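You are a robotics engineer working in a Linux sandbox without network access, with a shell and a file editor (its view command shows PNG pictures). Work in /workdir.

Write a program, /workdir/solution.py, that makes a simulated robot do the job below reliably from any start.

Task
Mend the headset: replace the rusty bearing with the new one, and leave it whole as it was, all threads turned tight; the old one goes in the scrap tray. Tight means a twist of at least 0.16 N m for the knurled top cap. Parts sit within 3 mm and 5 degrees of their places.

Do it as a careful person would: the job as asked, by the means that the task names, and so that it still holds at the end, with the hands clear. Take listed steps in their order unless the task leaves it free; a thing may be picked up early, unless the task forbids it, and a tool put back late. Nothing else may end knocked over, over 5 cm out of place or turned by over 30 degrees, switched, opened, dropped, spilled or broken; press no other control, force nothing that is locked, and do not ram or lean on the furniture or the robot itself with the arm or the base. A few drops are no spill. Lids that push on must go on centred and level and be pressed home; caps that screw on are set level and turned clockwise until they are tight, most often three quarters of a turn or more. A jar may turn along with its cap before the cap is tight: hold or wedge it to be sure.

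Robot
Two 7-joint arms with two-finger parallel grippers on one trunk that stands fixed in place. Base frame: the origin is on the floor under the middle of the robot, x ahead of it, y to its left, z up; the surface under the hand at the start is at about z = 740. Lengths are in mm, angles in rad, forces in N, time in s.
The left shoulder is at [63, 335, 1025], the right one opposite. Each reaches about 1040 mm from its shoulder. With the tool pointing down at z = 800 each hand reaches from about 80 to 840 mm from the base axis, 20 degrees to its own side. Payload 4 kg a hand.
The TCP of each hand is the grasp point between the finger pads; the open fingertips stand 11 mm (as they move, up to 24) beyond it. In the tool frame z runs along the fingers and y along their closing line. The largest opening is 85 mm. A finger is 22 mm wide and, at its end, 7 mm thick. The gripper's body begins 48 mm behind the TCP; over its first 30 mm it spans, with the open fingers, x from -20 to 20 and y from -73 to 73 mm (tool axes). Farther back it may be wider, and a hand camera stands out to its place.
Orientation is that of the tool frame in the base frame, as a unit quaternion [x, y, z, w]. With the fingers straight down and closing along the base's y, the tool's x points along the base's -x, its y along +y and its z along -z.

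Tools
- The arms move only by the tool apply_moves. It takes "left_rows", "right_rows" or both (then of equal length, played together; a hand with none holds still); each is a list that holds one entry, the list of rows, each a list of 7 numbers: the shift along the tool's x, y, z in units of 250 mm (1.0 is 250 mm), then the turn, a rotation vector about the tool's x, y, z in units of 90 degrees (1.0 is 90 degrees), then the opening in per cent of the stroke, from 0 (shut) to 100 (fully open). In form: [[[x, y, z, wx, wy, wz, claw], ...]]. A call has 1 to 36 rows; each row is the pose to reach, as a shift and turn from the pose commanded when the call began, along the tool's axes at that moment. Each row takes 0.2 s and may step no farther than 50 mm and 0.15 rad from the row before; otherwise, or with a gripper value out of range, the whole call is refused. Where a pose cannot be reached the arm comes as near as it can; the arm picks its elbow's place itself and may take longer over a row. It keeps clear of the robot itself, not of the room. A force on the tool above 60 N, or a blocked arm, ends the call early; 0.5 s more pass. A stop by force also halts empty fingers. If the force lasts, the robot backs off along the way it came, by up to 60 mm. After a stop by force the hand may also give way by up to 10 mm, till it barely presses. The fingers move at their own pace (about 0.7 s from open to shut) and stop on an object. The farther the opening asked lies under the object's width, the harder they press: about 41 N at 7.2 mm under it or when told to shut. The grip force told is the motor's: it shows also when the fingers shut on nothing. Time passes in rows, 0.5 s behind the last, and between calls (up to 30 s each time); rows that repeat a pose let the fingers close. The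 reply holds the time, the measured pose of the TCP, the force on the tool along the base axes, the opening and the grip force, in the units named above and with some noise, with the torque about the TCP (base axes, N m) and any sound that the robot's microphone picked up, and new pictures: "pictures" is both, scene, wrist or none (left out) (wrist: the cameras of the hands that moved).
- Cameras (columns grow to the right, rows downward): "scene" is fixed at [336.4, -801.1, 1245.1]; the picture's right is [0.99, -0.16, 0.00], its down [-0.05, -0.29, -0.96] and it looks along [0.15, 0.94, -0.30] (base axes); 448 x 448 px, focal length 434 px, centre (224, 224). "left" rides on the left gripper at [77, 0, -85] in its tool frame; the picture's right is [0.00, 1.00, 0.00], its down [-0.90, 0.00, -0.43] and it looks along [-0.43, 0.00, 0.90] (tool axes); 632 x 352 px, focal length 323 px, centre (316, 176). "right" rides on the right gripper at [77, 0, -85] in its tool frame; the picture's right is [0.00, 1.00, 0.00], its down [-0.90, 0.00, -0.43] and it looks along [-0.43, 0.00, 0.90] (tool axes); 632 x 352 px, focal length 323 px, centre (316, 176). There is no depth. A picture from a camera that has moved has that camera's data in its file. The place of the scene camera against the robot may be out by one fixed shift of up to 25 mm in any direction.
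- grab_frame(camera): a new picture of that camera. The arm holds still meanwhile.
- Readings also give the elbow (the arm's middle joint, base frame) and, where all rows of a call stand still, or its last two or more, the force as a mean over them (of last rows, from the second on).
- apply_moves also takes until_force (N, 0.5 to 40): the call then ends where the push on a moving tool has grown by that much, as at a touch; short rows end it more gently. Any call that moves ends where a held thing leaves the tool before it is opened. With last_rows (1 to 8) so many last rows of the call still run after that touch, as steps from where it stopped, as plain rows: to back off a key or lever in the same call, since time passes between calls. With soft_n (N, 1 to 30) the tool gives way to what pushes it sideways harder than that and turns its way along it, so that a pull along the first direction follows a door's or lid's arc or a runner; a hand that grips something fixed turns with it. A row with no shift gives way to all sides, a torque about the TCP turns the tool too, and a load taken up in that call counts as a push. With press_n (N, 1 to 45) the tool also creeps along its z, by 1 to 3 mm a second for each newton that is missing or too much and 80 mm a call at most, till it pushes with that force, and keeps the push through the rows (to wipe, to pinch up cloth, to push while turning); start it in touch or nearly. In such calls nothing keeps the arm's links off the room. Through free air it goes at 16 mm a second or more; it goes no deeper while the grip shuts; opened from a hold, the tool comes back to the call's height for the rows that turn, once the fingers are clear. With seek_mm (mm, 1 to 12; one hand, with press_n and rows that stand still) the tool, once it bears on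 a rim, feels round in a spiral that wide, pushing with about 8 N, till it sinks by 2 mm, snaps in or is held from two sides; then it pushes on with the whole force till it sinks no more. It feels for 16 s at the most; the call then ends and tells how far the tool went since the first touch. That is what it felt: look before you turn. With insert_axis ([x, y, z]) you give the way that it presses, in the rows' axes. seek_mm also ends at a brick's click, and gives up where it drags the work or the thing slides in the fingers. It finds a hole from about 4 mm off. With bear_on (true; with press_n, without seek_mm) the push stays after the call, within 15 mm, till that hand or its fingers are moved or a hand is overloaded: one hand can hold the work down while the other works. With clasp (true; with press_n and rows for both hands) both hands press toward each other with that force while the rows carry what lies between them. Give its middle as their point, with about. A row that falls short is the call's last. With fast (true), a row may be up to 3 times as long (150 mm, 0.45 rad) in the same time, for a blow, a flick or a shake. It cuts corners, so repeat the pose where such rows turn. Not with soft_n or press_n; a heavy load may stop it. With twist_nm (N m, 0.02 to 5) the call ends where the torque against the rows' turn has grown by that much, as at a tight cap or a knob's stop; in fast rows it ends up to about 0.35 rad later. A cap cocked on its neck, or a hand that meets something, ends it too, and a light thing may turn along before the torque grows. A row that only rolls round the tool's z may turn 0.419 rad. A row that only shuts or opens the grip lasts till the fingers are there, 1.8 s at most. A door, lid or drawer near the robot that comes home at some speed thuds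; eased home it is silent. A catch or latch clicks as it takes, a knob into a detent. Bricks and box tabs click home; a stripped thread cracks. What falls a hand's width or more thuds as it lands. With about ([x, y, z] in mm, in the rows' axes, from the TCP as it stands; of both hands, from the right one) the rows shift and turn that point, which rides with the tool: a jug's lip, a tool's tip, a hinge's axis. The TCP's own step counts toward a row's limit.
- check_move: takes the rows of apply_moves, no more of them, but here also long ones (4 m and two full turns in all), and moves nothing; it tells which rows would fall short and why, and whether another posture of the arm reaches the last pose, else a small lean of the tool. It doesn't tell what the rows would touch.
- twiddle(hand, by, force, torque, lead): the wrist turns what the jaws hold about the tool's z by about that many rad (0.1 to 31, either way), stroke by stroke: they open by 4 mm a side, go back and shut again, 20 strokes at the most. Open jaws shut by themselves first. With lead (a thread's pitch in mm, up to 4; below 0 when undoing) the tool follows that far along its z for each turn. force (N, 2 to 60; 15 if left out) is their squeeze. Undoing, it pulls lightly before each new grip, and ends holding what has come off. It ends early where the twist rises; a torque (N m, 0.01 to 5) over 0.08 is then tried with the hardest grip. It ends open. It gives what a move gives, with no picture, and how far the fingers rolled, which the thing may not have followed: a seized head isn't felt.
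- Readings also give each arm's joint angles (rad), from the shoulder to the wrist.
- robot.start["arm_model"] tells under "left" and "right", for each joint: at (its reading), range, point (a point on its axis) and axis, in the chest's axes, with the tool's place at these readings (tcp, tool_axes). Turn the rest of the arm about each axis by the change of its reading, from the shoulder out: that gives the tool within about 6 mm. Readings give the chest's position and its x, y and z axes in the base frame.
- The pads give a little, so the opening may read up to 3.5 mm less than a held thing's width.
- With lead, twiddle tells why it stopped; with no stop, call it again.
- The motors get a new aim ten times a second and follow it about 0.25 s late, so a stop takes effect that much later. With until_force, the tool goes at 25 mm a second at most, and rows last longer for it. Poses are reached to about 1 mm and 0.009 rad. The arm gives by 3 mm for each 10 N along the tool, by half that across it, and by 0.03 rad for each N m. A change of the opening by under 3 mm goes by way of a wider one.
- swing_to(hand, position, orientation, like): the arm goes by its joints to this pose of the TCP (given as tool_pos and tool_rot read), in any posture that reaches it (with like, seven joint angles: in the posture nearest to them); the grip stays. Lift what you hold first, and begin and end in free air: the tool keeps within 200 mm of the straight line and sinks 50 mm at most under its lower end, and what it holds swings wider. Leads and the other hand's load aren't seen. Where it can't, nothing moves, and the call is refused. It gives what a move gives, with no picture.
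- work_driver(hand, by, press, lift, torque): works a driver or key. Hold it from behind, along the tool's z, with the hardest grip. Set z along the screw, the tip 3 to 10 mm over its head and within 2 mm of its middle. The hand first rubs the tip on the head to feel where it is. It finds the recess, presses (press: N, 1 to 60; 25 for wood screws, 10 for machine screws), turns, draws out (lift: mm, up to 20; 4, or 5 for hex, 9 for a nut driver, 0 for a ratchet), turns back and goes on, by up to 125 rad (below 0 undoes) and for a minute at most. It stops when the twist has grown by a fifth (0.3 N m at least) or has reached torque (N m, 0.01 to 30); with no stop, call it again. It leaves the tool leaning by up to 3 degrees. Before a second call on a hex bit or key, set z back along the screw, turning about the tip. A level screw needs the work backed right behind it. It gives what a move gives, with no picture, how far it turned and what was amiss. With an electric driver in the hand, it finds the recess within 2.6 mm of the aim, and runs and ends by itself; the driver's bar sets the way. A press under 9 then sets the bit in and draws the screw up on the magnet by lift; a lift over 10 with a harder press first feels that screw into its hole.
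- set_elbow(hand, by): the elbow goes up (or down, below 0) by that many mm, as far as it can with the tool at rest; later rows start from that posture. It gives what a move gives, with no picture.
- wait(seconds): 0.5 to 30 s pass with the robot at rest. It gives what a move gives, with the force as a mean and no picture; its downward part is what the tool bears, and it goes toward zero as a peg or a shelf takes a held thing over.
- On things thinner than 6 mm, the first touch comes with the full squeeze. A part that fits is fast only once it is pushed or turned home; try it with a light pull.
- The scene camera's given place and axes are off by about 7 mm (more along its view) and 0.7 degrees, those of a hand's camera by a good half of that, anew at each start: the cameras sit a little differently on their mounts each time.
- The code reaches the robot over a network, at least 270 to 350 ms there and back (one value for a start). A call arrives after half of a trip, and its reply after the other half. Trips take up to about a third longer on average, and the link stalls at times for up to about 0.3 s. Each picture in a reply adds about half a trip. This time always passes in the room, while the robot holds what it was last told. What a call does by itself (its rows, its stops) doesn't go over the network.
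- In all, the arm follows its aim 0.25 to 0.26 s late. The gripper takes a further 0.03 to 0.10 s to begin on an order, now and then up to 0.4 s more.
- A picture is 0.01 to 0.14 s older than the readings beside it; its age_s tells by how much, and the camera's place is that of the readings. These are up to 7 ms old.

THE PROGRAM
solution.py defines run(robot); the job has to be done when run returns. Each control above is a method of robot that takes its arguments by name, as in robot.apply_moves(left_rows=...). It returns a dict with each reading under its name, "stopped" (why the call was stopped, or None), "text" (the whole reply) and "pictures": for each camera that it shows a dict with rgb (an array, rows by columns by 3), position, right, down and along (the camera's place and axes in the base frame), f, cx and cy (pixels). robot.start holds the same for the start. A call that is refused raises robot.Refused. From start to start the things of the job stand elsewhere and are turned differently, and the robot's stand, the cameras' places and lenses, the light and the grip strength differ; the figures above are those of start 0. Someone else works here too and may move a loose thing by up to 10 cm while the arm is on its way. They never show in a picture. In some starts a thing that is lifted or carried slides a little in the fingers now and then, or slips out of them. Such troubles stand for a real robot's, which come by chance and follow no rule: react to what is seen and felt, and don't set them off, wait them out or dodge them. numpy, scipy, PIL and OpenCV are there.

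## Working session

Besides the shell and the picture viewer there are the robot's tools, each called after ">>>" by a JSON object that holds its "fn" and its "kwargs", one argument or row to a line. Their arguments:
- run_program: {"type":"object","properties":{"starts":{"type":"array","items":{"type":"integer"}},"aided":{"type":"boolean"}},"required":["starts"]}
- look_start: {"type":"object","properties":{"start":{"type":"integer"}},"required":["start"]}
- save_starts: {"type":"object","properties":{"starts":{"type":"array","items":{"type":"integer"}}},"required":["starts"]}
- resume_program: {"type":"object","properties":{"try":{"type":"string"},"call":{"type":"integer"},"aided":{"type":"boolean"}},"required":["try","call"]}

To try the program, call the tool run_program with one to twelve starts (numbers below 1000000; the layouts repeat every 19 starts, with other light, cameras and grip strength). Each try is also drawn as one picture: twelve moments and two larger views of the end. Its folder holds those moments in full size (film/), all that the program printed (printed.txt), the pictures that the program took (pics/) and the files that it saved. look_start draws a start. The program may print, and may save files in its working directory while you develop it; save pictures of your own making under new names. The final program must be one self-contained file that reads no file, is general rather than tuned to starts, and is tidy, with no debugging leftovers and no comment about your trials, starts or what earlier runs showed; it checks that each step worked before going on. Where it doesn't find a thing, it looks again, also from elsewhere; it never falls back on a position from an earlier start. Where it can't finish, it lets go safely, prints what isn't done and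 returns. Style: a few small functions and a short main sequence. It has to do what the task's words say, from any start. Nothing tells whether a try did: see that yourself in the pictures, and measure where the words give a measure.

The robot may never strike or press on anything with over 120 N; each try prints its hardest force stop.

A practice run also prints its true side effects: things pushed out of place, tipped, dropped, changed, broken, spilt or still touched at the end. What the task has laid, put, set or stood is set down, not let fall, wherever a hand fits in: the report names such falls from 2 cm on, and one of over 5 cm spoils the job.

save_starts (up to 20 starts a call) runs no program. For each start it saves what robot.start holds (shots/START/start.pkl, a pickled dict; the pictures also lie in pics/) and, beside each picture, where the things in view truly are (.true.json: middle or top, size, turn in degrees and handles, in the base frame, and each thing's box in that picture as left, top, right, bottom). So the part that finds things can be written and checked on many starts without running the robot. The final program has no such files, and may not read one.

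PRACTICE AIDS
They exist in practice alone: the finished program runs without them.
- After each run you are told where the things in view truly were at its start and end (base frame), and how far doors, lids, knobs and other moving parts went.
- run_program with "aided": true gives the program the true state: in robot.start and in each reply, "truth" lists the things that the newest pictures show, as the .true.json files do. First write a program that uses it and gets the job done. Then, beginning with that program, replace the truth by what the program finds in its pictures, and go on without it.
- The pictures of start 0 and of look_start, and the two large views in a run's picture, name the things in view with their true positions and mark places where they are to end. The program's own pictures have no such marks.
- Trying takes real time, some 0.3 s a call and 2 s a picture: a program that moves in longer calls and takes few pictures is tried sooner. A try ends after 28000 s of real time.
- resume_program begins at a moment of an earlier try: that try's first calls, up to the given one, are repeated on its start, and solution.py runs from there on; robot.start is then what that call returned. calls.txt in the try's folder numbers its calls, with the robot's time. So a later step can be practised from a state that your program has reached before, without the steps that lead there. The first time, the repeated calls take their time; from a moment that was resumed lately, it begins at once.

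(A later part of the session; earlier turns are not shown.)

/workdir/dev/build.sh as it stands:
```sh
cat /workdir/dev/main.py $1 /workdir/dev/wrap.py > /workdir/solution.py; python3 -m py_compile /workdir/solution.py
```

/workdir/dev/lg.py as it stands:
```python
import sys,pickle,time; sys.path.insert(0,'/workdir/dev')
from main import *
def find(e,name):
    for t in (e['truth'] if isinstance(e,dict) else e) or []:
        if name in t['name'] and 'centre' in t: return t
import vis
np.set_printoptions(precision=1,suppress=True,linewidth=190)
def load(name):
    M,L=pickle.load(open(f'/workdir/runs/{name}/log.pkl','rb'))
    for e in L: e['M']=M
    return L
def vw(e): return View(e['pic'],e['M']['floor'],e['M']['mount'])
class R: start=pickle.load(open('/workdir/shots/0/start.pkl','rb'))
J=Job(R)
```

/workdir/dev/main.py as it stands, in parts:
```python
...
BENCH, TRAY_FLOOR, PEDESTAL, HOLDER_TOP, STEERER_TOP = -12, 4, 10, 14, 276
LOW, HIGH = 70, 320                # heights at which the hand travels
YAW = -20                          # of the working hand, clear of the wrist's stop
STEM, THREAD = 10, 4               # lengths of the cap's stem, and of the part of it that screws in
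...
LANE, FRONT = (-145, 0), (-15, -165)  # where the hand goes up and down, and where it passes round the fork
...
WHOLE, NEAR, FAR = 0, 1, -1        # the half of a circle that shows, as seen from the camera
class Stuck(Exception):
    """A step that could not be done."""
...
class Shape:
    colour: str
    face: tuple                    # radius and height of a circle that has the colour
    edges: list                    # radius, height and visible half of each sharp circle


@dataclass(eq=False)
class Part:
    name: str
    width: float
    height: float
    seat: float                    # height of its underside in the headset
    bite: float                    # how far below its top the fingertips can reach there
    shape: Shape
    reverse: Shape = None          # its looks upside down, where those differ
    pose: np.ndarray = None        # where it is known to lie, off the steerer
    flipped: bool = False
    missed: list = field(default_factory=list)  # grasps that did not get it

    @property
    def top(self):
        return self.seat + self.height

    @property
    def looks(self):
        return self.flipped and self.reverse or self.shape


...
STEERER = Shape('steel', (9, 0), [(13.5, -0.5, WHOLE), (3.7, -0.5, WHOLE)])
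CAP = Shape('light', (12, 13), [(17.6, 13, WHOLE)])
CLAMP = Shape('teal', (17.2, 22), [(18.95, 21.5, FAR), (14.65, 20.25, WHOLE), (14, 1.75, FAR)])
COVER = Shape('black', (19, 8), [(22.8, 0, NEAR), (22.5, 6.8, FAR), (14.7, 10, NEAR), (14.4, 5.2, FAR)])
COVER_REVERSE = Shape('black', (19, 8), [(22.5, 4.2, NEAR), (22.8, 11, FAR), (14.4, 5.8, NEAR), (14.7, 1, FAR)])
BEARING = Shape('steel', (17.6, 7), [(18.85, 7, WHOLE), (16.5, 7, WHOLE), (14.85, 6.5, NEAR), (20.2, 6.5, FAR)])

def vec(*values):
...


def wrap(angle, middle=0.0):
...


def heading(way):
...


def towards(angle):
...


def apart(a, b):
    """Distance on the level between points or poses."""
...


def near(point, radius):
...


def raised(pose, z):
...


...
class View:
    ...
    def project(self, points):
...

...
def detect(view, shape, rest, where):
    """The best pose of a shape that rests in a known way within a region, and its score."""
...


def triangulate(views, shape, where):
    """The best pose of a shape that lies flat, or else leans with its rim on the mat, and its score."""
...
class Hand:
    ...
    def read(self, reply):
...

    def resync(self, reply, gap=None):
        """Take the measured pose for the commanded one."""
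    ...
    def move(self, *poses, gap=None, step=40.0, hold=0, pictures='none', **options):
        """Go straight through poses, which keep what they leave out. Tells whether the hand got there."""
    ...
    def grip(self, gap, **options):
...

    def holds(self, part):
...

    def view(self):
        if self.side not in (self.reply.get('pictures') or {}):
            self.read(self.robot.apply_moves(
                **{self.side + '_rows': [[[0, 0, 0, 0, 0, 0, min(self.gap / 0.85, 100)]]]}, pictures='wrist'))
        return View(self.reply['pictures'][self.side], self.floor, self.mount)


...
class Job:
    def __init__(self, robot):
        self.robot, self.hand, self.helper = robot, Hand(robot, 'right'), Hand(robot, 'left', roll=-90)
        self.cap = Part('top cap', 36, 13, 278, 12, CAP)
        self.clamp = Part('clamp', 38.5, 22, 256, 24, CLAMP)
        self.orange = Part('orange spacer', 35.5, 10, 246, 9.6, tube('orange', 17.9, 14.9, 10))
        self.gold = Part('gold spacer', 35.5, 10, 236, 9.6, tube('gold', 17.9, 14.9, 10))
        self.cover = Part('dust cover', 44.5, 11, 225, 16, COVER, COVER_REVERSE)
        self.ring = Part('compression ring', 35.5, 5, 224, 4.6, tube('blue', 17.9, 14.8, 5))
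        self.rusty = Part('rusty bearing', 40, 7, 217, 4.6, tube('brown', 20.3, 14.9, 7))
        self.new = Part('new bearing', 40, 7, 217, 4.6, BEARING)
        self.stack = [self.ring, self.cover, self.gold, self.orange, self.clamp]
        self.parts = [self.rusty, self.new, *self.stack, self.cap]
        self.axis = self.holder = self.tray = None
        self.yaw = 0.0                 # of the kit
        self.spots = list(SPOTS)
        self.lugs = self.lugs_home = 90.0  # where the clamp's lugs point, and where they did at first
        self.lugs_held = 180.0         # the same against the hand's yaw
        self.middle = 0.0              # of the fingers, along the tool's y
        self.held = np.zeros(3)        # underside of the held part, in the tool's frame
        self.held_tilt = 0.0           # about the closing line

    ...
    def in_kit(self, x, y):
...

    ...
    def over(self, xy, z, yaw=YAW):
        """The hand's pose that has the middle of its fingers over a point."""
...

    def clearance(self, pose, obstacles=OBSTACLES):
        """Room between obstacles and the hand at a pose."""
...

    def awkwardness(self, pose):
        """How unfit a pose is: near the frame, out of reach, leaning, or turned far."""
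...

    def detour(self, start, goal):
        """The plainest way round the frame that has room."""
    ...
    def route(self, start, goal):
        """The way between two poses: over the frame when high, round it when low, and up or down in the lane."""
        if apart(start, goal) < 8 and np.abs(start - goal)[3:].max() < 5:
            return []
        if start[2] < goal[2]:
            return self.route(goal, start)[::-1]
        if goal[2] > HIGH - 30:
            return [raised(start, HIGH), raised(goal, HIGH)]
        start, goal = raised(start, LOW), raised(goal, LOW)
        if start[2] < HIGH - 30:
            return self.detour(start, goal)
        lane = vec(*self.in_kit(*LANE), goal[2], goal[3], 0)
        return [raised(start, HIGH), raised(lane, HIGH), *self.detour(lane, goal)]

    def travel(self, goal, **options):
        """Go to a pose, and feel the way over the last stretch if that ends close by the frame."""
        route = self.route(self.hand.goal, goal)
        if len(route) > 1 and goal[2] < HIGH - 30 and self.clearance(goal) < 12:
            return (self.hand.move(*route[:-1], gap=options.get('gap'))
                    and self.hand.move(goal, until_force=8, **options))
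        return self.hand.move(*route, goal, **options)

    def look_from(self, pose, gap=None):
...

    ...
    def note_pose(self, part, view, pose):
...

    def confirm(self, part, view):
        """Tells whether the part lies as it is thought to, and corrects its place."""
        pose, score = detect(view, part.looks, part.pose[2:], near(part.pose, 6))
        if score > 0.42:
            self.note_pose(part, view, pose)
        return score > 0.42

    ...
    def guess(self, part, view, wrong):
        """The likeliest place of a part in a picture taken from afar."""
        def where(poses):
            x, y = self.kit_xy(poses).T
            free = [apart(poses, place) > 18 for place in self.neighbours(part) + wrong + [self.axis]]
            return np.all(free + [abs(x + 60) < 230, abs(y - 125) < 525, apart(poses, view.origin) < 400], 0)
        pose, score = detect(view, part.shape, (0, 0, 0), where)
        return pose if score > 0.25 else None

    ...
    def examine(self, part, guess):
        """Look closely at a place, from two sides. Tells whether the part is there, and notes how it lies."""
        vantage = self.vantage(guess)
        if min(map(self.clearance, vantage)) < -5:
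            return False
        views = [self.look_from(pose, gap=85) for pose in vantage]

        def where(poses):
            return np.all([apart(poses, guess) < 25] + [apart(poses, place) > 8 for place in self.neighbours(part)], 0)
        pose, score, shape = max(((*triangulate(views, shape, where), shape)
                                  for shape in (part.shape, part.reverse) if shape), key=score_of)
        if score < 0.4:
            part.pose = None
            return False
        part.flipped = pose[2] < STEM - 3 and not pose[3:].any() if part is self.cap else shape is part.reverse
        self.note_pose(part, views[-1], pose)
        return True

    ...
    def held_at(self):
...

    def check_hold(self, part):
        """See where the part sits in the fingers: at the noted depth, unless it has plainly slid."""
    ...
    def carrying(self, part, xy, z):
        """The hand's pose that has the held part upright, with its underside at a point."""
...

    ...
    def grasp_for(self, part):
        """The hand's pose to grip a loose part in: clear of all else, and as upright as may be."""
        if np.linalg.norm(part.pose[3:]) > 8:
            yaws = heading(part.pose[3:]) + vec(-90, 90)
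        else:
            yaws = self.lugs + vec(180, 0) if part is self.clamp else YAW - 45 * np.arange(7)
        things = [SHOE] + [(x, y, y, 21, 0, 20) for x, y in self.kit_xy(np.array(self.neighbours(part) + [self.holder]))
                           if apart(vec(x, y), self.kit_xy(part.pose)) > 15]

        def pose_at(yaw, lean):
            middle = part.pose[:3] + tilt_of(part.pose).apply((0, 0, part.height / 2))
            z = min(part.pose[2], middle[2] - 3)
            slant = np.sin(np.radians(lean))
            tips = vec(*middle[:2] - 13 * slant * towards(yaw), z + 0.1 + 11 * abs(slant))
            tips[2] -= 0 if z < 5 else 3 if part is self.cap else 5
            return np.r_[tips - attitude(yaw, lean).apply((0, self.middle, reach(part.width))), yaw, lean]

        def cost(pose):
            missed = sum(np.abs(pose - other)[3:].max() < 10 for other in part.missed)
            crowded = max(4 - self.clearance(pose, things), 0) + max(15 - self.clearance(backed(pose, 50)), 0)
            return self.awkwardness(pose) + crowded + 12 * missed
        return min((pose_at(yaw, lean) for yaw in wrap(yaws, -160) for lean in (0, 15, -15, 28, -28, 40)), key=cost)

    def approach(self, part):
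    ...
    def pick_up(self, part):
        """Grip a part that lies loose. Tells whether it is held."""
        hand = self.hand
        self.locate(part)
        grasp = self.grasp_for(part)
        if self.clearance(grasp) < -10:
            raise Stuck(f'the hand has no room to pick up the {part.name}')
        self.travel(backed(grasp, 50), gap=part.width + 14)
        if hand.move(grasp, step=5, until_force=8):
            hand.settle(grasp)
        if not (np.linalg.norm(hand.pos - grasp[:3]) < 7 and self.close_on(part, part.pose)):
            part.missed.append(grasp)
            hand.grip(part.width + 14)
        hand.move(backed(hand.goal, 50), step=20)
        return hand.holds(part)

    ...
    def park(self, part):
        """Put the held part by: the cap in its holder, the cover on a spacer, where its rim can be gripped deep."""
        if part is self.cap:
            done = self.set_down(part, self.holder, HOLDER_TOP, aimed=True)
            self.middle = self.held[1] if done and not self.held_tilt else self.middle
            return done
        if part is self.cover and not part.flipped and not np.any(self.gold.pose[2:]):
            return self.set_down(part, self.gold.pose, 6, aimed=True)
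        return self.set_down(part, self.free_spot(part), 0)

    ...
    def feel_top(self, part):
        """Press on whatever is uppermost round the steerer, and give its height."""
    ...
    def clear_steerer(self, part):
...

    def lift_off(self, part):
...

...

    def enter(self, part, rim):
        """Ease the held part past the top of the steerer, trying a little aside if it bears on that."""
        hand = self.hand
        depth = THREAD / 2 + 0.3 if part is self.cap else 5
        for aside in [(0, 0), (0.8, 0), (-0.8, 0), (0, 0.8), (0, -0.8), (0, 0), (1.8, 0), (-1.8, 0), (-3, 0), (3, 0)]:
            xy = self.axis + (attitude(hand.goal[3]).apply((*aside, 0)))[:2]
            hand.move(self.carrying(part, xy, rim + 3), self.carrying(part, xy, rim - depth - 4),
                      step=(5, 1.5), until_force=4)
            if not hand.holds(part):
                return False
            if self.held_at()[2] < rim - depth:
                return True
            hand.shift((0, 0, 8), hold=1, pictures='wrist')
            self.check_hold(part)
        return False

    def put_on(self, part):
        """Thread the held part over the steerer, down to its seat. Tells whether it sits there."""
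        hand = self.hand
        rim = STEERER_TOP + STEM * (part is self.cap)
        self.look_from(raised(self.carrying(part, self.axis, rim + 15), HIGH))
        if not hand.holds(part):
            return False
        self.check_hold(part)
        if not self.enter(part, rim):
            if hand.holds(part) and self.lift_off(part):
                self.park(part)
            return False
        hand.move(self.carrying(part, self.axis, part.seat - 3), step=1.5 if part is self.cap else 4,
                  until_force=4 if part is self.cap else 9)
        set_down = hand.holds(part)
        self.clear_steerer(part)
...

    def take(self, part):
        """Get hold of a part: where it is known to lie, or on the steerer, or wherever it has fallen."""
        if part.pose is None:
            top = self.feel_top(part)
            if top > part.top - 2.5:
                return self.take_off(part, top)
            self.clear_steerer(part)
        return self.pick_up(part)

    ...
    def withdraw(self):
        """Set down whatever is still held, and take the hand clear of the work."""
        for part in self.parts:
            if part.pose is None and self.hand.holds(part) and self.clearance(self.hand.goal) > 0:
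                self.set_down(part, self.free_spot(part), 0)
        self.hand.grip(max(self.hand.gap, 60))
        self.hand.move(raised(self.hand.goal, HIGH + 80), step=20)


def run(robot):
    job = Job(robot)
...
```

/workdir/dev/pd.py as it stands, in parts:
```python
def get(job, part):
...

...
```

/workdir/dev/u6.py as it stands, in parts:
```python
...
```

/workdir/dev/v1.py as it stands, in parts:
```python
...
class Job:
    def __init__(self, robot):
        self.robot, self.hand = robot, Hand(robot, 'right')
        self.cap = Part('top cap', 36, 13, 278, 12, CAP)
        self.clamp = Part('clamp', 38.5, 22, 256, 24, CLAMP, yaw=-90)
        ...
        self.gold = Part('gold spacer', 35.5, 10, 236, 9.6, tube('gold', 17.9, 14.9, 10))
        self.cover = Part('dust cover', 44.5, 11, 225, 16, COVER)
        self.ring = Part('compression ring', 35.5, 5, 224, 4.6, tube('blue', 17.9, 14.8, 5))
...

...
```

View /workdir/view/a.png

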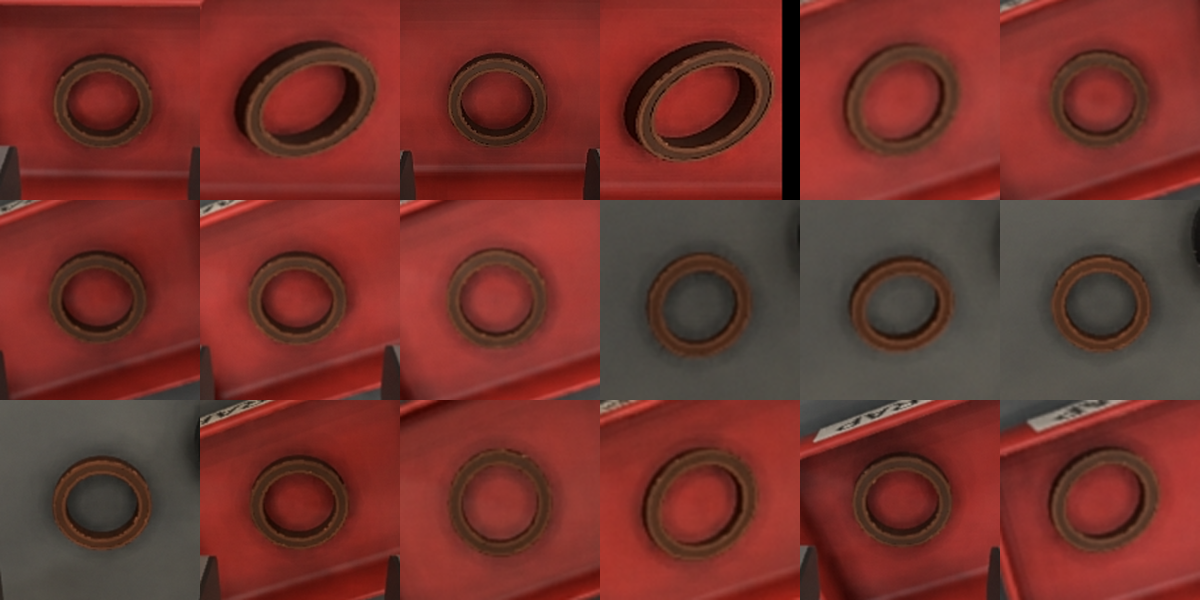

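```bash
cd /workdir; cat > dev/a.py <<'E'
from lg import *
import glob,os
from multiprocessing import Pool
KEY = {'top cap': 'top cap', 'clamp': 'clamp', 'orange spacer': 'orange', 'gold spacer': 'gold', 'dust cover': 'dust', 'compression ring': 'compression', 'rusty bearing': 'rusty', 'new bearing': 'new bearing'}
def job(run):
    L=load(run); out=[]
    for i,e in enumerate(L):
        if 'floor' not in e['M'] or not e['truth']: continue
        v=vw(e)
        if v.origin[2]>340 or (i<9 and i%4): continue
        things=[t for t in e['truth'] if 'centre' in t and any(k in t['name'] for k in KEY.values())]
        for p in J.parts:
            t=find(e,KEY[p.name])
            if t and t['centre'][2]<790 and t['tilt']%180==0:
                c=vec(*t['centre'])-(0,0,752); px=v.project(c); d=np.linalg.norm(c-v.origin)
                if 45<px[0]<587 and 45<px[1]<240 and d<260:
                    z=t['foot_top_z'][0]-752+(10 if p is J.cap and t['tilt']==0 else 0)
                    out.append(('T',p.name,round(float(detect(v,p.shape,(z,0,0),near(c,8))[1]),2),run,i))
            if i%3==0:
                def where(ps): return np.all([apart(ps,v.origin)<200,apart(ps,e['M']['axis'])>25]+[apart(ps,vec(*t['centre']))>25 for t in things],0)
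                pose,sc=detect(v,p.shape,(0,0,0),where)
                out.append(('F',p.name,round(float(sc),2),run,i,None if pose is None else (pose[:2]-e['M']['axis']).round().tolist()))
    return out
if __name__=='__main__':
    R=sum(Pool(2).map(job,['015_start1','015_start7','021_start0','021_start3','021_start5','023_start1']),[])
    for p in J.parts:
        T=sorted(r[2:] for r in R if r[:2]==('T',p.name)); F=sorted((r[2:] for r in R if r[:2]==('F',p.name)),key=lambda r:-r[0])
        print(p.name,'n',len(T),'true low',[t[0] for t in T[:10]],'med',T[len(T)//2][0]); print('    false',[(f[0],f[3]) for f in F[:7]])
E
time python3 dev/a.py
```

```text
rusty bearing n 12 true low [0.44, 0.44, 0.46, 0.46, 0.47, 0.49, 0.49, 0.5, 0.5, 0.54] med 0.49
    false [(0.19, [116.0, 26.0]), (0.19, [-187.0, -131.0]), (0.19, [-186.0, -131.0]), (0.17, [-112.0, -131.0]), (0.15, [-111.0, -128.0]), (0.14, [-100.0, -132.0]), (0.12, [-186.0, -134.0])]
new bearing n 24 true low [0.59, 0.59, 0.59, 0.6, 0.61, 0.61, 0.61, 0.61, 0.61, 0.62] med 0.64
    false [(0.38, [-105.0, -131.0]), (0.37, [-104.0, -131.0]), (0.31, [-83.0, -131.0]), (0.3, [-105.0, -131.0]), (0.29, [-104.0, -131.0]), (0.26, [-79.0, -136.0]), (0.25, [-184.0, -131.0])]
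compression ring n 13 true low [0.61, 0.62, 0.62, 0.62, 0.62, 0.63, 0.63, 0.64, 0.65, 0.66] med 0.63
    false [(0.0, None), (0.0, None), (0.0, None), (0.0, None), (0.0, None), (0.0, None), (0.0, None)]
dust cover n 17 true low [0.53, 0.54, 0.55, 0.56, 0.57, 0.57, 0.58, 0.58, 0.59, 0.59] med 0.59
    false [(0.22, [-89.0, 117.0]), (0.2, [-64.0, -318.0]), (0.19, [23.0, -13.0]), (0.18, [-17.0, 213.0]), (0.18, [-79.0, -302.0]), (0.18, [-55.0, 367.0]), (0.17, [1.0, -207.0])]
gold spacer n 36 true low [0.0, 0.0, 0.0, 0.0, 0.0, 0.0, 0.0, 0.0, 0.0, 0.0] med 0.0
    false [(0.1, [-54.0, 438.0]), (0.0, None), (0.0, None), (0.0, None), (0.0, None), (0.0, None), (0.0, None)]
orange spacer n 50 true low [0.41, 0.47, 0.48, 0.49, 0.49, 0.49, 0.49, 0.51, 0.52, 0.55] med 0.67
    false [(0.06, [-54.0, 311.0]), (0.0, None), (0.0, None), (0.0, None), (0.0, None), (0.0, None), (0.0, None)]
clamp n 16 true low [0.52, 0.53, 0.59, 0.6, 0.61, 0.63, 0.63, 0.64, 0.64, 0.65] med 0.64
    false [(0.14, [-172.0, -195.0]), (0.14, [-165.0, -188.0]), (0.13, [-166.0, -188.0]), (0.1, [-156.0, -235.0]), (0.09, [-170.0, -192.0]), (0.09, [-169.0, -192.0]), (0.09, [-164.0, -180.0])]
top cap n 29 true low [0.6, 0.61, 0.61, 0.62, 0.63, 0.63, 0.65, 0.68, 0.68, 0.7] med 0.71
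    false [(0.39, [-90.0, -132.0]), (0.35, [-88.0, -132.0]), (0.26, [-22.0, -13.0]), (0.26, [-70.0, -145.0]), (0.25, [-69.0, -131.0]), (0.25, [-68.0, -132.0]), (0.24, [-69.0, -133.0])]
real	2m54.055s
user	4m38.033s
sys	0m13.744s
```

```bash
cd /workdir; sed -n 226,292p runs/023_start1/trace.txt | cut -c1-150 | grep -v -E "^\s*[<>] (straddle|take_off)"; grep -n -A32 "put_on(new" runs/021_start3/trace.txt | cut -c1-150 | head -60
```

```text
#126 t445.7    [550.9, -138.7, 320.0] [-20.0, -0.1] F 0.9  op 35.7   PIC33
  held [0.3, 0.4, 23.6] tilt 0.00
#127 t447.6    [548.7, -139.2, 301.3] [-20.0, -0.1] F 0.9  op 35.7   
#128 t456.8   press_n=8 seek_mm=3 [550.6, -139.1, 288.8] [-19.8, -0.3] F 0.8  op 35.7 row 2 : it sank and bears again, or is held from two sides ['the
SEEK compression ring (1.5, 0) [550.6, -138.7, 265.3] stopped in row 2 (right hand): it sank and bears again, or is held from two sides; the commanded
#129 t460.1   until_f=9 [551.0, -139.2, 247.0] [-20.1, -0.1] F 5.7  op 35.7   
#130 t461.5    [550.4, -138.3, 242.1] [-20.1, -0.1] F 0.6  op 49.2   
#131 t463.1    [550.4, -139.4, 317.7] [-20.1, -0.1] F 0.8  op 49.2   
> feel_top(compression ring)
 #132 t464.3    [550.5, -139.2, 320.1] [-20.1, -0.1] F 0.7  op 32.4   PIC35
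 #133 t469.6   until_f=5 [551.4, -137.5, 252.1] [-19.7, 0.2] F 1.6  op 32.4 row 20 : TOUCH  
< feel_top = 228.98
  #134 t471.0    [551.3, -137.5, 254.5] [-19.7, 0.1] F 0.6  op 49.3   
  #135 t472.0    [550.6, -139.2, 254.0] [-20.1, 0.2] F 1.6  op 49.3   
  #136 t473.2   until_f=8 [550.6, -139.2, 246.6] [-20.1, 0.2] F 1.4  op 49.3   
  #137 t474.5    [550.6, -138.8, 246.2] [-20.1, 0.2] F 0.7  op 49.3   
  #138 t475.7    [550.7, -138.8, 247.0] [-19.9, -0.1] F 0.4  op 49.3   
 #139 t477.1    [550.8, -139.2, 247.2] [-19.9, -0.2] F 1.5  op 35.7   
 #140 t480.9   until_f=20 [550.1, -138.0, 319.6] [-19.8, -0.2] F 0.5  op 35.7   
#141 t482.1    [551.2, -138.8, 320.2] [-19.9, -0.1] F 0.6  op 35.7   PIC36
  held [0.5, 0.5, 23.3] tilt 0.00
#142 t483.9    [552.6, -141.2, 301.0] [-19.9, -0.1] F 0.6  op 35.7   
#143 t495.1   press_n=8 seek_mm=3 [552.0, -139.1, 289.0] [-20.3, -0.2] F 2.9  op 34.7 row 2 : it sank and bears again, or is held from two sides ['the
SEEK compression ring (-2, 0) [551.7, -138.7, 265.8] stopped in row 2 (right hand): it sank and bears again, or is held from two sides; the commanded 
#144 t498.5   until_f=9 [551.3, -139.1, 248.1] [-20.4, -0.5] F 7.4  op 34.7   
#145 t499.9    [551.4, -139.1, 241.1] [-19.9, 0.0] F 1.3  op 50.1   
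#146 t501.7    [551.5, -139.5, 317.9] [-19.9, -0.1] F 0.6  op 50.1   
> feel_top(compression ring)
 #147 t502.9    [550.7, -138.7, 320.6] [-19.9, 0.5] F 1.2  op 32.9   PIC38
 #148 t508.2   until_f=5 [551.1, -139.2, 251.9] [-20.0, -0.2] F 2.3  op 31.7 row 21 : TOUCH  
< feel_top = 228.78
  #149 t509.6    [550.2, -138.9, 253.1] [-20.0, -0.2] F 1.0  op 49.4   
  #150 t510.6    [551.1, -138.3, 253.6] [-20.0, 0.4] F 1.1  op 49.4   
  #151 t511.8   until_f=8 [550.8, -138.5, 248.2] [-20.0, 0.2] F 0.9  op 49.4   
  #152 t513.0    [551.0, -138.5, 246.5] [-20.0, 0.4] F 0.4  op 49.4   
  #153 t514.2    [550.9, -138.6, 247.4] [-20.0, -0.1] F 0.7  op 49.4   
 #154 t515.8    [550.9, -138.9, 247.2] [-20.0, -0.1] F 1.4  op 35.0   
 #155 t519.6   until_f=20 [550.5, -138.2, 319.8] [-20.0, -0.2] F 1.2  op 35.0   
#156 t520.8    [550.5, -138.1, 319.7] [-20.0, -0.1] F 0.5  op 35.0   PIC39
  held [-0.2, 0.6, 23.3] tilt 0.00
#157 t522.7    [551.3, -137.2, 300.0] [-20.0, 0.4] F 0.2  op 35.0   
#158 t529.7   press_n=8 seek_mm=3 [550.5, -139.0, 247.1] [-19.5, 0.1] F 0.8  op 35.0 row 2 : it sank and bears again, or is held from two sides ['the 
SEEK compression ring (0, 2) [550.8, -138.6, 223.9] stopped in row 2 (right hand): it sank and bears again, or is held from two sides; the commanded p
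#159 t530.9   until_f=9 [550.6, -138.9, 247.0] [-20.0, 0.0] F 5.4  op 35.0   
#160 t532.3    [549.9, -139.0, 241.1] [-20.0, 0.0] F 0.5  op 50.1   
#161 t533.9    [550.3, -139.1, 318.5] [-20.0, -0.1] F 1.1  op 50.1   
> bring(compression ring,park)
 > feel_top(compression ring)
  #162 t535.1    [550.4, -139.3, 321.9] [-20.0, -0.1] F 0.6  op 32.8   PIC41
  #163 t540.4   until_f=5 [550.9, -138.1, 252.0] [-20.0, -0.0] F 1.0  op 32.8 row 20 : TOUCH  
 < feel_top = 228.88
   #164 t541.8    [550.7, -138.1, 254.2] [-20.0, -0.1] F 0.4  op 50.2   
   #165 t542.8    [550.5, -138.8, 254.1] [-20.0, -0.1] F 0.5  op 50.2   
   #166 t544.0   until_f=8 [550.5, -138.4, 246.6] [-20.0, 0.4] F 1.7  op 50.2   
   #167 t545.2    [550.6, -138.4, 247.1] [-20.0, 0.4] F 1.4  op 50.2   
  #168 t547.2    [550.2, -138.9, 247.2] [-20.0, -0.1] F 0.9  op 34.8   
  #169 t551.0   until_f=20 [550.4, -139.0, 320.4] [-19.9, 0.1] F 0.5  op 34.8   
 > park(compression ring)
341: > put_on(new bearing)
342-  #139 t500.8    [650.0, -88.4, 326.0] [-20.0, -0.1] F 1.0  op 40.3   PIC41
343-  > check_hold(new bearing)
344-    held [-0.0, -0.9, 17.8] tilt 0.00
345-  > enter(new bearing,276)
346-   #140 t504.8   until_f=4 [650.8, -89.5, 284.6] [-20.0, 0.0] F 0.9  op 40.3   
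347-  < enter = True
348-  #141 t508.7   until_f=9 [650.6, -89.7, 241.6] [-20.0, -0.1] F 1.2  op 40.3 row 14 : the force on the tool changed by as much as was asked; the c
349-  #142 t510.1    [650.4, -89.3, 242.0] [-20.0, -0.1] F 0.7  op 54.2   
350-  #143 t512.2    [652.2, -89.6, 323.3] [-20.0, -0.2] F 0.7  op 54.2   
351-  > feel_top(new bearing)
352-   #144 t513.4    [650.9, -89.3, 323.6] [-20.0, 0.2] F 0.8  op 33.3   PIC42
353-   > follow_kit(view)
354-   < follow_kit = False
355-   #145 t519.1   until_f=5 [650.1, -91.1, 247.0] [-20.0, 0.0] F 1.5  op 33.3 row 22 : the force on the tool changed by as much as was asked; the c
356-  < feel_top = 224.03
357- < put_on = True
358-> bring(compression ring,put_on)
359- > pick_up(compression ring)
360-  > locate(compression ring)
361-   > grasp_for(compression ring)
362-   < grasp_for = [471.3, 94.4, 22.5, -20.0, 0.0]
363-   #146 t524.4    [471.1, 94.0, 72.7] [-20.0, -0.3] F 0.6  op 50.1   PIC43
364-   > confirm(compression ring,view)
365-    < detect((view),blue,[0.0, 0.0, 0.0],<lambda>) = ([471.4, 93.7, 0.0, 0.0, 0.0],0.62)
366-   < confirm = True
367-     pose [471.4, 93.7, 0.0, 0.0, 0.0] flipped False TRUE [472.0, 95.0] z0..5 yaw -90.0 tilt 0
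368-  > grasp_for(compression ring)
369-  < grasp_for = [471.4, 93.7, 22.5, -20.0, 0.0]
370-  #147 t526.0    [473.0, 92.3, 38.7] [-20.0, 0.3] F 1.2  op 50.1   
371-  #148 t527.7   until_f=8 [470.1, 93.6, 21.5] [-20.1, 0.5] F 1.4  op 50.1   
372-  #149 t528.9    [470.7, 94.9, 22.7] [-20.0, -0.5] F 1.0  op 50.1   
373-  #150 t530.1    [471.2, 93.6, 22.7] [-20.0, -0.5] F 0.6  op 50.1   
```

```bash
cd /workdir; python3 - <<'E'
s=open('dev/main.py').read()
def rep(a,b,n=1):
    global s
    assert s.count(a)>=1,a
    if n==1: assert s.count(a)==1,a
    s=s.replace(a,b)
rep("""    edges: list                    # radius, height and visible half of each sharp circle
""","""    edges: list                    # radius, height and visible half of each sharp circle
    least: float = 0.3             # the score that tells it from other things
""")
rep("""    reverse: Shape = None          # its looks upside down, where those differ
""","")
rep("""
    @property
    def looks(self):
        return self.flipped and self.reverse or self.shape
""","")
rep("part.looks","part.shape",0)
rep("""COVER_REVERSE = Shape('black', (19, 8), [(22.5, 4.2, NEAR), (22.8, 11, FAR), (14.4, 5.8, NEAR), (14.7, 1, FAR)])
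""","")
rep(", COVER, COVER_REVERSE)",", COVER)")
rep("[(17.6, 13, WHOLE)])","[(17.6, 13, WHOLE)], 0.43)")
rep("(14.4, 5.2, FAR)])","(14.4, 5.2, FAR)], 0.35)")
rep("(20.2, 6.5, FAR)])","(20.2, 6.5, FAR)], 0.43)")
rep("""        if score > 0.42:
            self.note_pose(part, view, pose)
        return score > 0.42""","""        if score > part.shape.least:
            self.note_pose(part, view, pose)
        return score > part.shape.least""")
rep("return pose if score > 0.25 else None","return pose if score > 0.7 * part.shape.least else None")
rep("""        pose, score, shape = max(((*triangulate(views, shape, where), shape)
                                  for shape in (part.shape, part.reverse) if shape), key=score_of)
        if score < 0.4:
            part.pose = None
            return False
        part.flipped = pose[2] < STEM - 3 and not pose[3:].any() if part is self.cap else shape is part.reverse
""","""        pose, score = triangulate(views, part.shape, where)
        if score < part.shape.least:
            part.pose = None
            return False
        part.flipped = part is self.cap and pose[2] < STEM - 3 and not pose[3:].any()
""")
rep("if part is self.cover and not part.flipped and not np.any","if part is self.cover and not np.any")
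rep("""        if self.clearance(grasp) < -10:
            raise Stuck(f'the hand has no room to pick up the {part.name}')
""","")
rep("""        return min((pose_at(yaw, lean) for yaw in wrap(yaws, -160) for lean in (0, 15, -15, 28, -28, 40)), key=cost)
""","""        poses = [pose_at(yaw, lean) for yaw in wrap(yaws, -160) for lean in (0, 15, -15, 28, -28, 40)]
        poses = [pose for pose in poses if self.clearance(pose) > -10]
        if not poses:
            raise Stuck(f'the hand has no room to pick up the {part.name}')
        return min(poses, key=cost)
""")
rep("""        if np.linalg.norm(part.pose[3:]) > 8:
            yaws = heading(part.pose[3:]) + vec(-90, 90)
        else:
            yaws = self.lugs + vec(180, 0) if part is self.clamp else YAW - 45 * np.arange(7)
""","""        across = heading(part.pose[3:]) + vec(-90, 90) if part.pose[3:].any() else []
        yaws = self.lugs + vec(180, 0) if part is self.clamp else np.r_[across, YAW - 45 * np.arange(7)]
""")
rep("""            return self.awkwardness(pose) + crowded + 12 * missed
""","""            askew = abs(part.pose[3:] @ towards(pose[3]))
            return self.awkwardness(pose) + crowded + 12 * missed + 1.5 * askew
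""")
a=s.index("    def enter("); b=s.index("    def take(self")
s=s[:a]+'''    def enter(self, part, rim):
        """Ease the held part past the top of the steerer, feeling for the way in if it bears on that."""
        hand = self.hand
        inside = rim - (THREAD / 2 + 0.3 if part is self.cap else 5)
        hand.move(self.carrying(part, self.axis, rim + 3), self.carrying(part, self.axis, inside - 4),
                  step=(5, 1.5), until_force=4)
        if hand.holds(part) and self.held_at()[2] > inside:
            hand.stay(press_n=8, seek_mm=4)
        return hand.holds(part) and self.held_at()[2] < inside

    def put_on(self, part):
        """Thread the held part over the steerer, down to its seat. Tells whether it sits there."""
        hand, is_cap = self.hand, part is self.cap
        rim, seat = STEERER_TOP + STEM * is_cap, part.seat + THREAD * is_cap
        self.look_from(raised(self.carrying(part, self.axis, rim + 15), HIGH))
        if not hand.holds(part):
            return False
        self.check_hold(part)
        if not self.enter(part, rim):
            if hand.holds(part) and self.lift_off(part):
                self.park(part)
            return False
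        for slack in (1, 10, 10):
            if hand.holds(part) and self.held_at()[2] > seat + slack:
                hand.move(self.carrying(part, self.held_at(), seat - 3), step=4, until_force=4 if is_cap else 9)
        set_down = hand.holds(part)
        self.clear_steerer(part)
        seated = abs(self.feel_top(part) - seat - part.height) < 2
        return set_down and seated and (part is not self.clamp or abs(wrap(self.lugs - self.lugs_home)) < 2.5)

'''+s[b:]
rep("""    def view(self):
        if self.side not in (self.reply.get('pictures') or {}):
            self.read(self.robot.apply_moves(
                **{self.side + '_rows': [[[0, 0, 0, 0, 0, 0, min(self.gap / 0.85, 100)]]]}, pictures='wrist'))
""","""    def stay(self, pictures='none', **options):
        rows = [[0, 0, 0, 0, 0, 0, min(self.gap / 0.85, 100)]] * 2
        self.resync(self.robot.apply_moves(**{self.side + '_rows': [rows]}, pictures=pictures, **options), self.gap)

    def view(self):
        if self.side not in (self.reply.get('pictures') or {}):
            self.stay(pictures='wrist')
""")
rep("""        self.hand.grip(max(self.hand.gap, 60))
        self.hand.move(raised(self.hand.goal, HIGH + 80), step=20)
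""","""        self.hand.grip(max(self.hand.gap, 60))
        if self.axis is not None and apart(self.hand.goal, self.axis) > 8:
            self.travel(self.over(self.in_kit(*LANE), HIGH))
        self.hand.move(raised(self.hand.goal, HIGH + 80), step=20)
""")
open('dev/main.py','w').write(s)
E
python3 dev/u6.py 2>&1 | tail -12; grep -n "cap.*rim\|put_on(top" -A12 runs/021_start3/trace.txt | cut -c1-150 | head -40
```

```text
(651, -90) lookouts [(0, 73), (0, 152), (0, 151), (8, 74), (8, 70), (2, 44), (3, 69), (7, 64), (1, 80), (7, 150)]
   (-145, 0) [-20.   0.] 61 0 van -20.0 50 0 route 4 61 0.23
   (-50, -20) [-155.   40.] 12 25 van -20.0 94 0 route 4 28 0.19
   (10, -52) [-245.  -28.] 17 12 van -290.0 94 5 route 6 13 0.12
Traceback (most recent call last):
  File "/workdir/dev/u6.py", line 7, in <module>
    J.new.pose=vec(*J.in_kit(*k),0,0,0); t=time.time(); g=J.grasp_for(J.new); v=J.vantage(J.new.pose); r=J.route(vec(*J.axis,HIGH,YAW,0),backed(g,50))
                                                          ~~~~~~~~~~~^^^^^^^
  File "/workdir/dev/main.py", line 732, in grasp_for
    raise Stuck(f'the hand has no room to pick up the {part.name}')
main.Stuck: the hand has no room to pick up the new bearing
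693: > put_on(top cap)
694-  #276 t824.0    [646.2, -90.8, 322.2] [-19.9, -0.1] F 1.3  op 35.7   PIC79
695-  > check_hold(top cap)
696-    held [1.4, -0.8, 20.3] tilt 0.00
697-  > enter(top cap,286)
698-   #277 t826.9   until_f=4 [651.7, -90.6, 306.0] [-19.9, -0.1] F 2.0  op 35.7   
699-   #278 t828.2    [651.8, -90.4, 309.8] [-19.9, -0.1] F 0.4  op 35.7   PIC80
700-   > check_hold(top cap)
701-     held [1.3, -1.3, 20.3] tilt 0.00
702-   #279 t830.7   until_f=4 [651.1, -89.4, 302.3] [-20.0, 0.3] F 0.5  op 35.7 row 6 : the force on the tool changed by as much as was asked; the co
703-  < enter = True
704-  #280 t832.3   until_f=4 [651.0, -89.4, 302.2] [-19.9, -0.2] F 1.4  op 35.7 row 4 : the force on the tool changed by as much as was asked; the co
705-  #281 t834.0    [652.0, -89.1, 302.3] [-19.9, -0.1] F 1.0  op 50.0   
```

```bash
cd /workdir; python3 - <<'E'
s=open('dev/main.py').read()
def rep(a,b,n=1):
    global s
    assert s.count(a)>=1,a
    if n==1: assert s.count(a)==1,a
    s=s.replace(a,b)
a=s.index("        if apart(start, goal) < 8 and np.abs(start - goal)"); b=s.index("    def travel(")
s=s[:a]+'''        def overhead(pose):
            return pose[2] > HIGH - 30 or apart(pose, self.axis) < 15
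        if apart(start, goal) < 8 and np.abs(start - goal)[3:].max() < 5:
            return []
        if overhead(goal):
            return [raised(start, HIGH), raised(goal, HIGH)] if overhead(start) else self.route(goal, start)[::-1]
        if not overhead(start):
            return self.detour(raised(start, LOW), raised(goal, LOW))
        lane = vec(*self.in_kit(*LANE), max(goal[2], LOW), goal[3], 0)
        return [raised(start, HIGH), raised(lane, HIGH), *self.detour(lane, raised(goal, LOW))]

'''+s[b:]
rep("""        if self.axis is not None and apart(self.hand.goal, self.axis) > 8:
            self.travel(self.over(self.in_kit(*LANE), HIGH))
        self.hand.move(raised(self.hand.goal, HIGH + 80), step=20)
""","""        if self.axis is not None:
            self.travel(self.over(self.in_kit(*LANE), HIGH + 80))
""")
open('dev/main.py','w').write(s)
E
sh dev/build.sh
```

```text
(no output)
```

>>> {"fn": "run_program", "kwargs": {
  "starts": [0,5],
  "aided": true
}}

```text
start 0: the program ran to its end; ended at 940 s after 273 calls; force stops 0; side effects: none; picture: runs/024_start0/film.png
truly, at the start (base frame, mm): new bearing middle [416.0, -220.0, 765.0], turned -90.0 degrees; black dust cover middle [601.0, -90.0, 982.0], turned -90.0 degrees; gold steerer spacer middle [601.0, -90.0, 993.0], turned -90.0 degrees; orange steerer spacer middle [601.0, -90.0, 1003.0], turned -90.0 degrees; teal collar clamp middle [601.0, -83.0, 1019.0], turned -90.0 degrees; knurled top cap middle [601.0, -90.0, 1031.0], turned -90.0 degrees; rusty bearing middle [601.0, -90.0, 972.0], turned -90.0 degrees; scrap tray top [431.0, 250.0, 756.0], turned 90.0 degrees; purple scooter frame middle [601.0, 213.0, 890.0], turned -90.0 degrees;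 scrap tray middle [431.0, 250.0, 764.0], turned -90.0 degrees
truly, at the end (base frame, mm): new bearing middle [601.0, -90.0, 972.0], turned -88.0 degrees; black dust cover middle [601.0, -90.0, 982.0], turned -90.0 degrees; gold steerer spacer middle [601.0, -90.0, 993.0], turned -88.0 degrees; orange steerer spacer middle [601.0, -90.0, 1003.0], turned -85.0 degrees; teal collar clamp middle [601.0, -83.0, 1019.0], turned -92.0 degrees; knurled top cap middle [601.0, -90.0, 1031.0], turned -88.0 degrees; rusty bearing middle [423.0, 237.0, 759.0], turned -90.0 degrees; scrap tray top [431.0, 250.0, 756.0], turned 90.0 degrees; purple scooter frame middle [601.0, 213.0, 890.0], turned -90.0 degrees
t 939.9 retries: examine(new bearing)=True take_off(compression ring)@395 examine(orange spacer)=False examine(orange spacer)=True put_on(clamp)@714

start 5: the program ran to its end; ended at 860 s after 250 calls; force stops 0; side effects: none; picture: runs/024_start5/film.png
truly, at the start (base frame, mm): new bearing middle [466.0, -270.0, 765.0], turned -90.0 degrees; black dust cover middle [651.0, -139.0, 982.0], turned -90.0 degrees; gold steerer spacer middle [651.0, -139.0, 993.0], turned -90.0 degrees; orange steerer spacer middle [651.0, -139.0, 1003.0], turned -90.0 degrees; teal collar clamp middle [651.0, -133.0, 1019.0], turned -90.0 degrees; knurled top cap middle [651.0, -139.0, 1031.0], turned -90.0 degrees; rusty bearing middle [651.0, -139.0, 972.0], turned -90.0 degrees; scrap tray top [481.0, 200.0, 756.0], turned 90.0 degrees; scrap tray middle [481.0, 200.0, 764.0], turned -90.0 degrees; purple scooter frame middle [651.0, 163.0, 890.0], turned -90.0 degrees
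truly, at the end (base frame, mm): new bearing middle [651.0, -140.0, 972.0], turned -86.0 degrees; black dust cover middle [651.0, -139.0, 982.0], turned -89.0 degrees; gold steerer spacer middle [651.0, -139.0, 993.0], turned -89.0 degrees; orange steerer spacer middle [651.0, -139.0, 1003.0], turned -89.0 degrees; teal collar clamp middle [651.0, -133.0, 1019.0], turned -91.0 degrees; knurled top cap middle [651.0, -139.0, 1031.0], turned -87.0 degrees; rusty bearing middle [471.0, 187.0, 759.0], turned -90.0 degrees; scrap tray top [481.0, 200.0, 756.0], turned 90.0 degrees; purple scooter frame middle [651.0, 163.0, 890.0], turned -90.0 degrees
t 859.9 retries: examine(new bearing)=True
```

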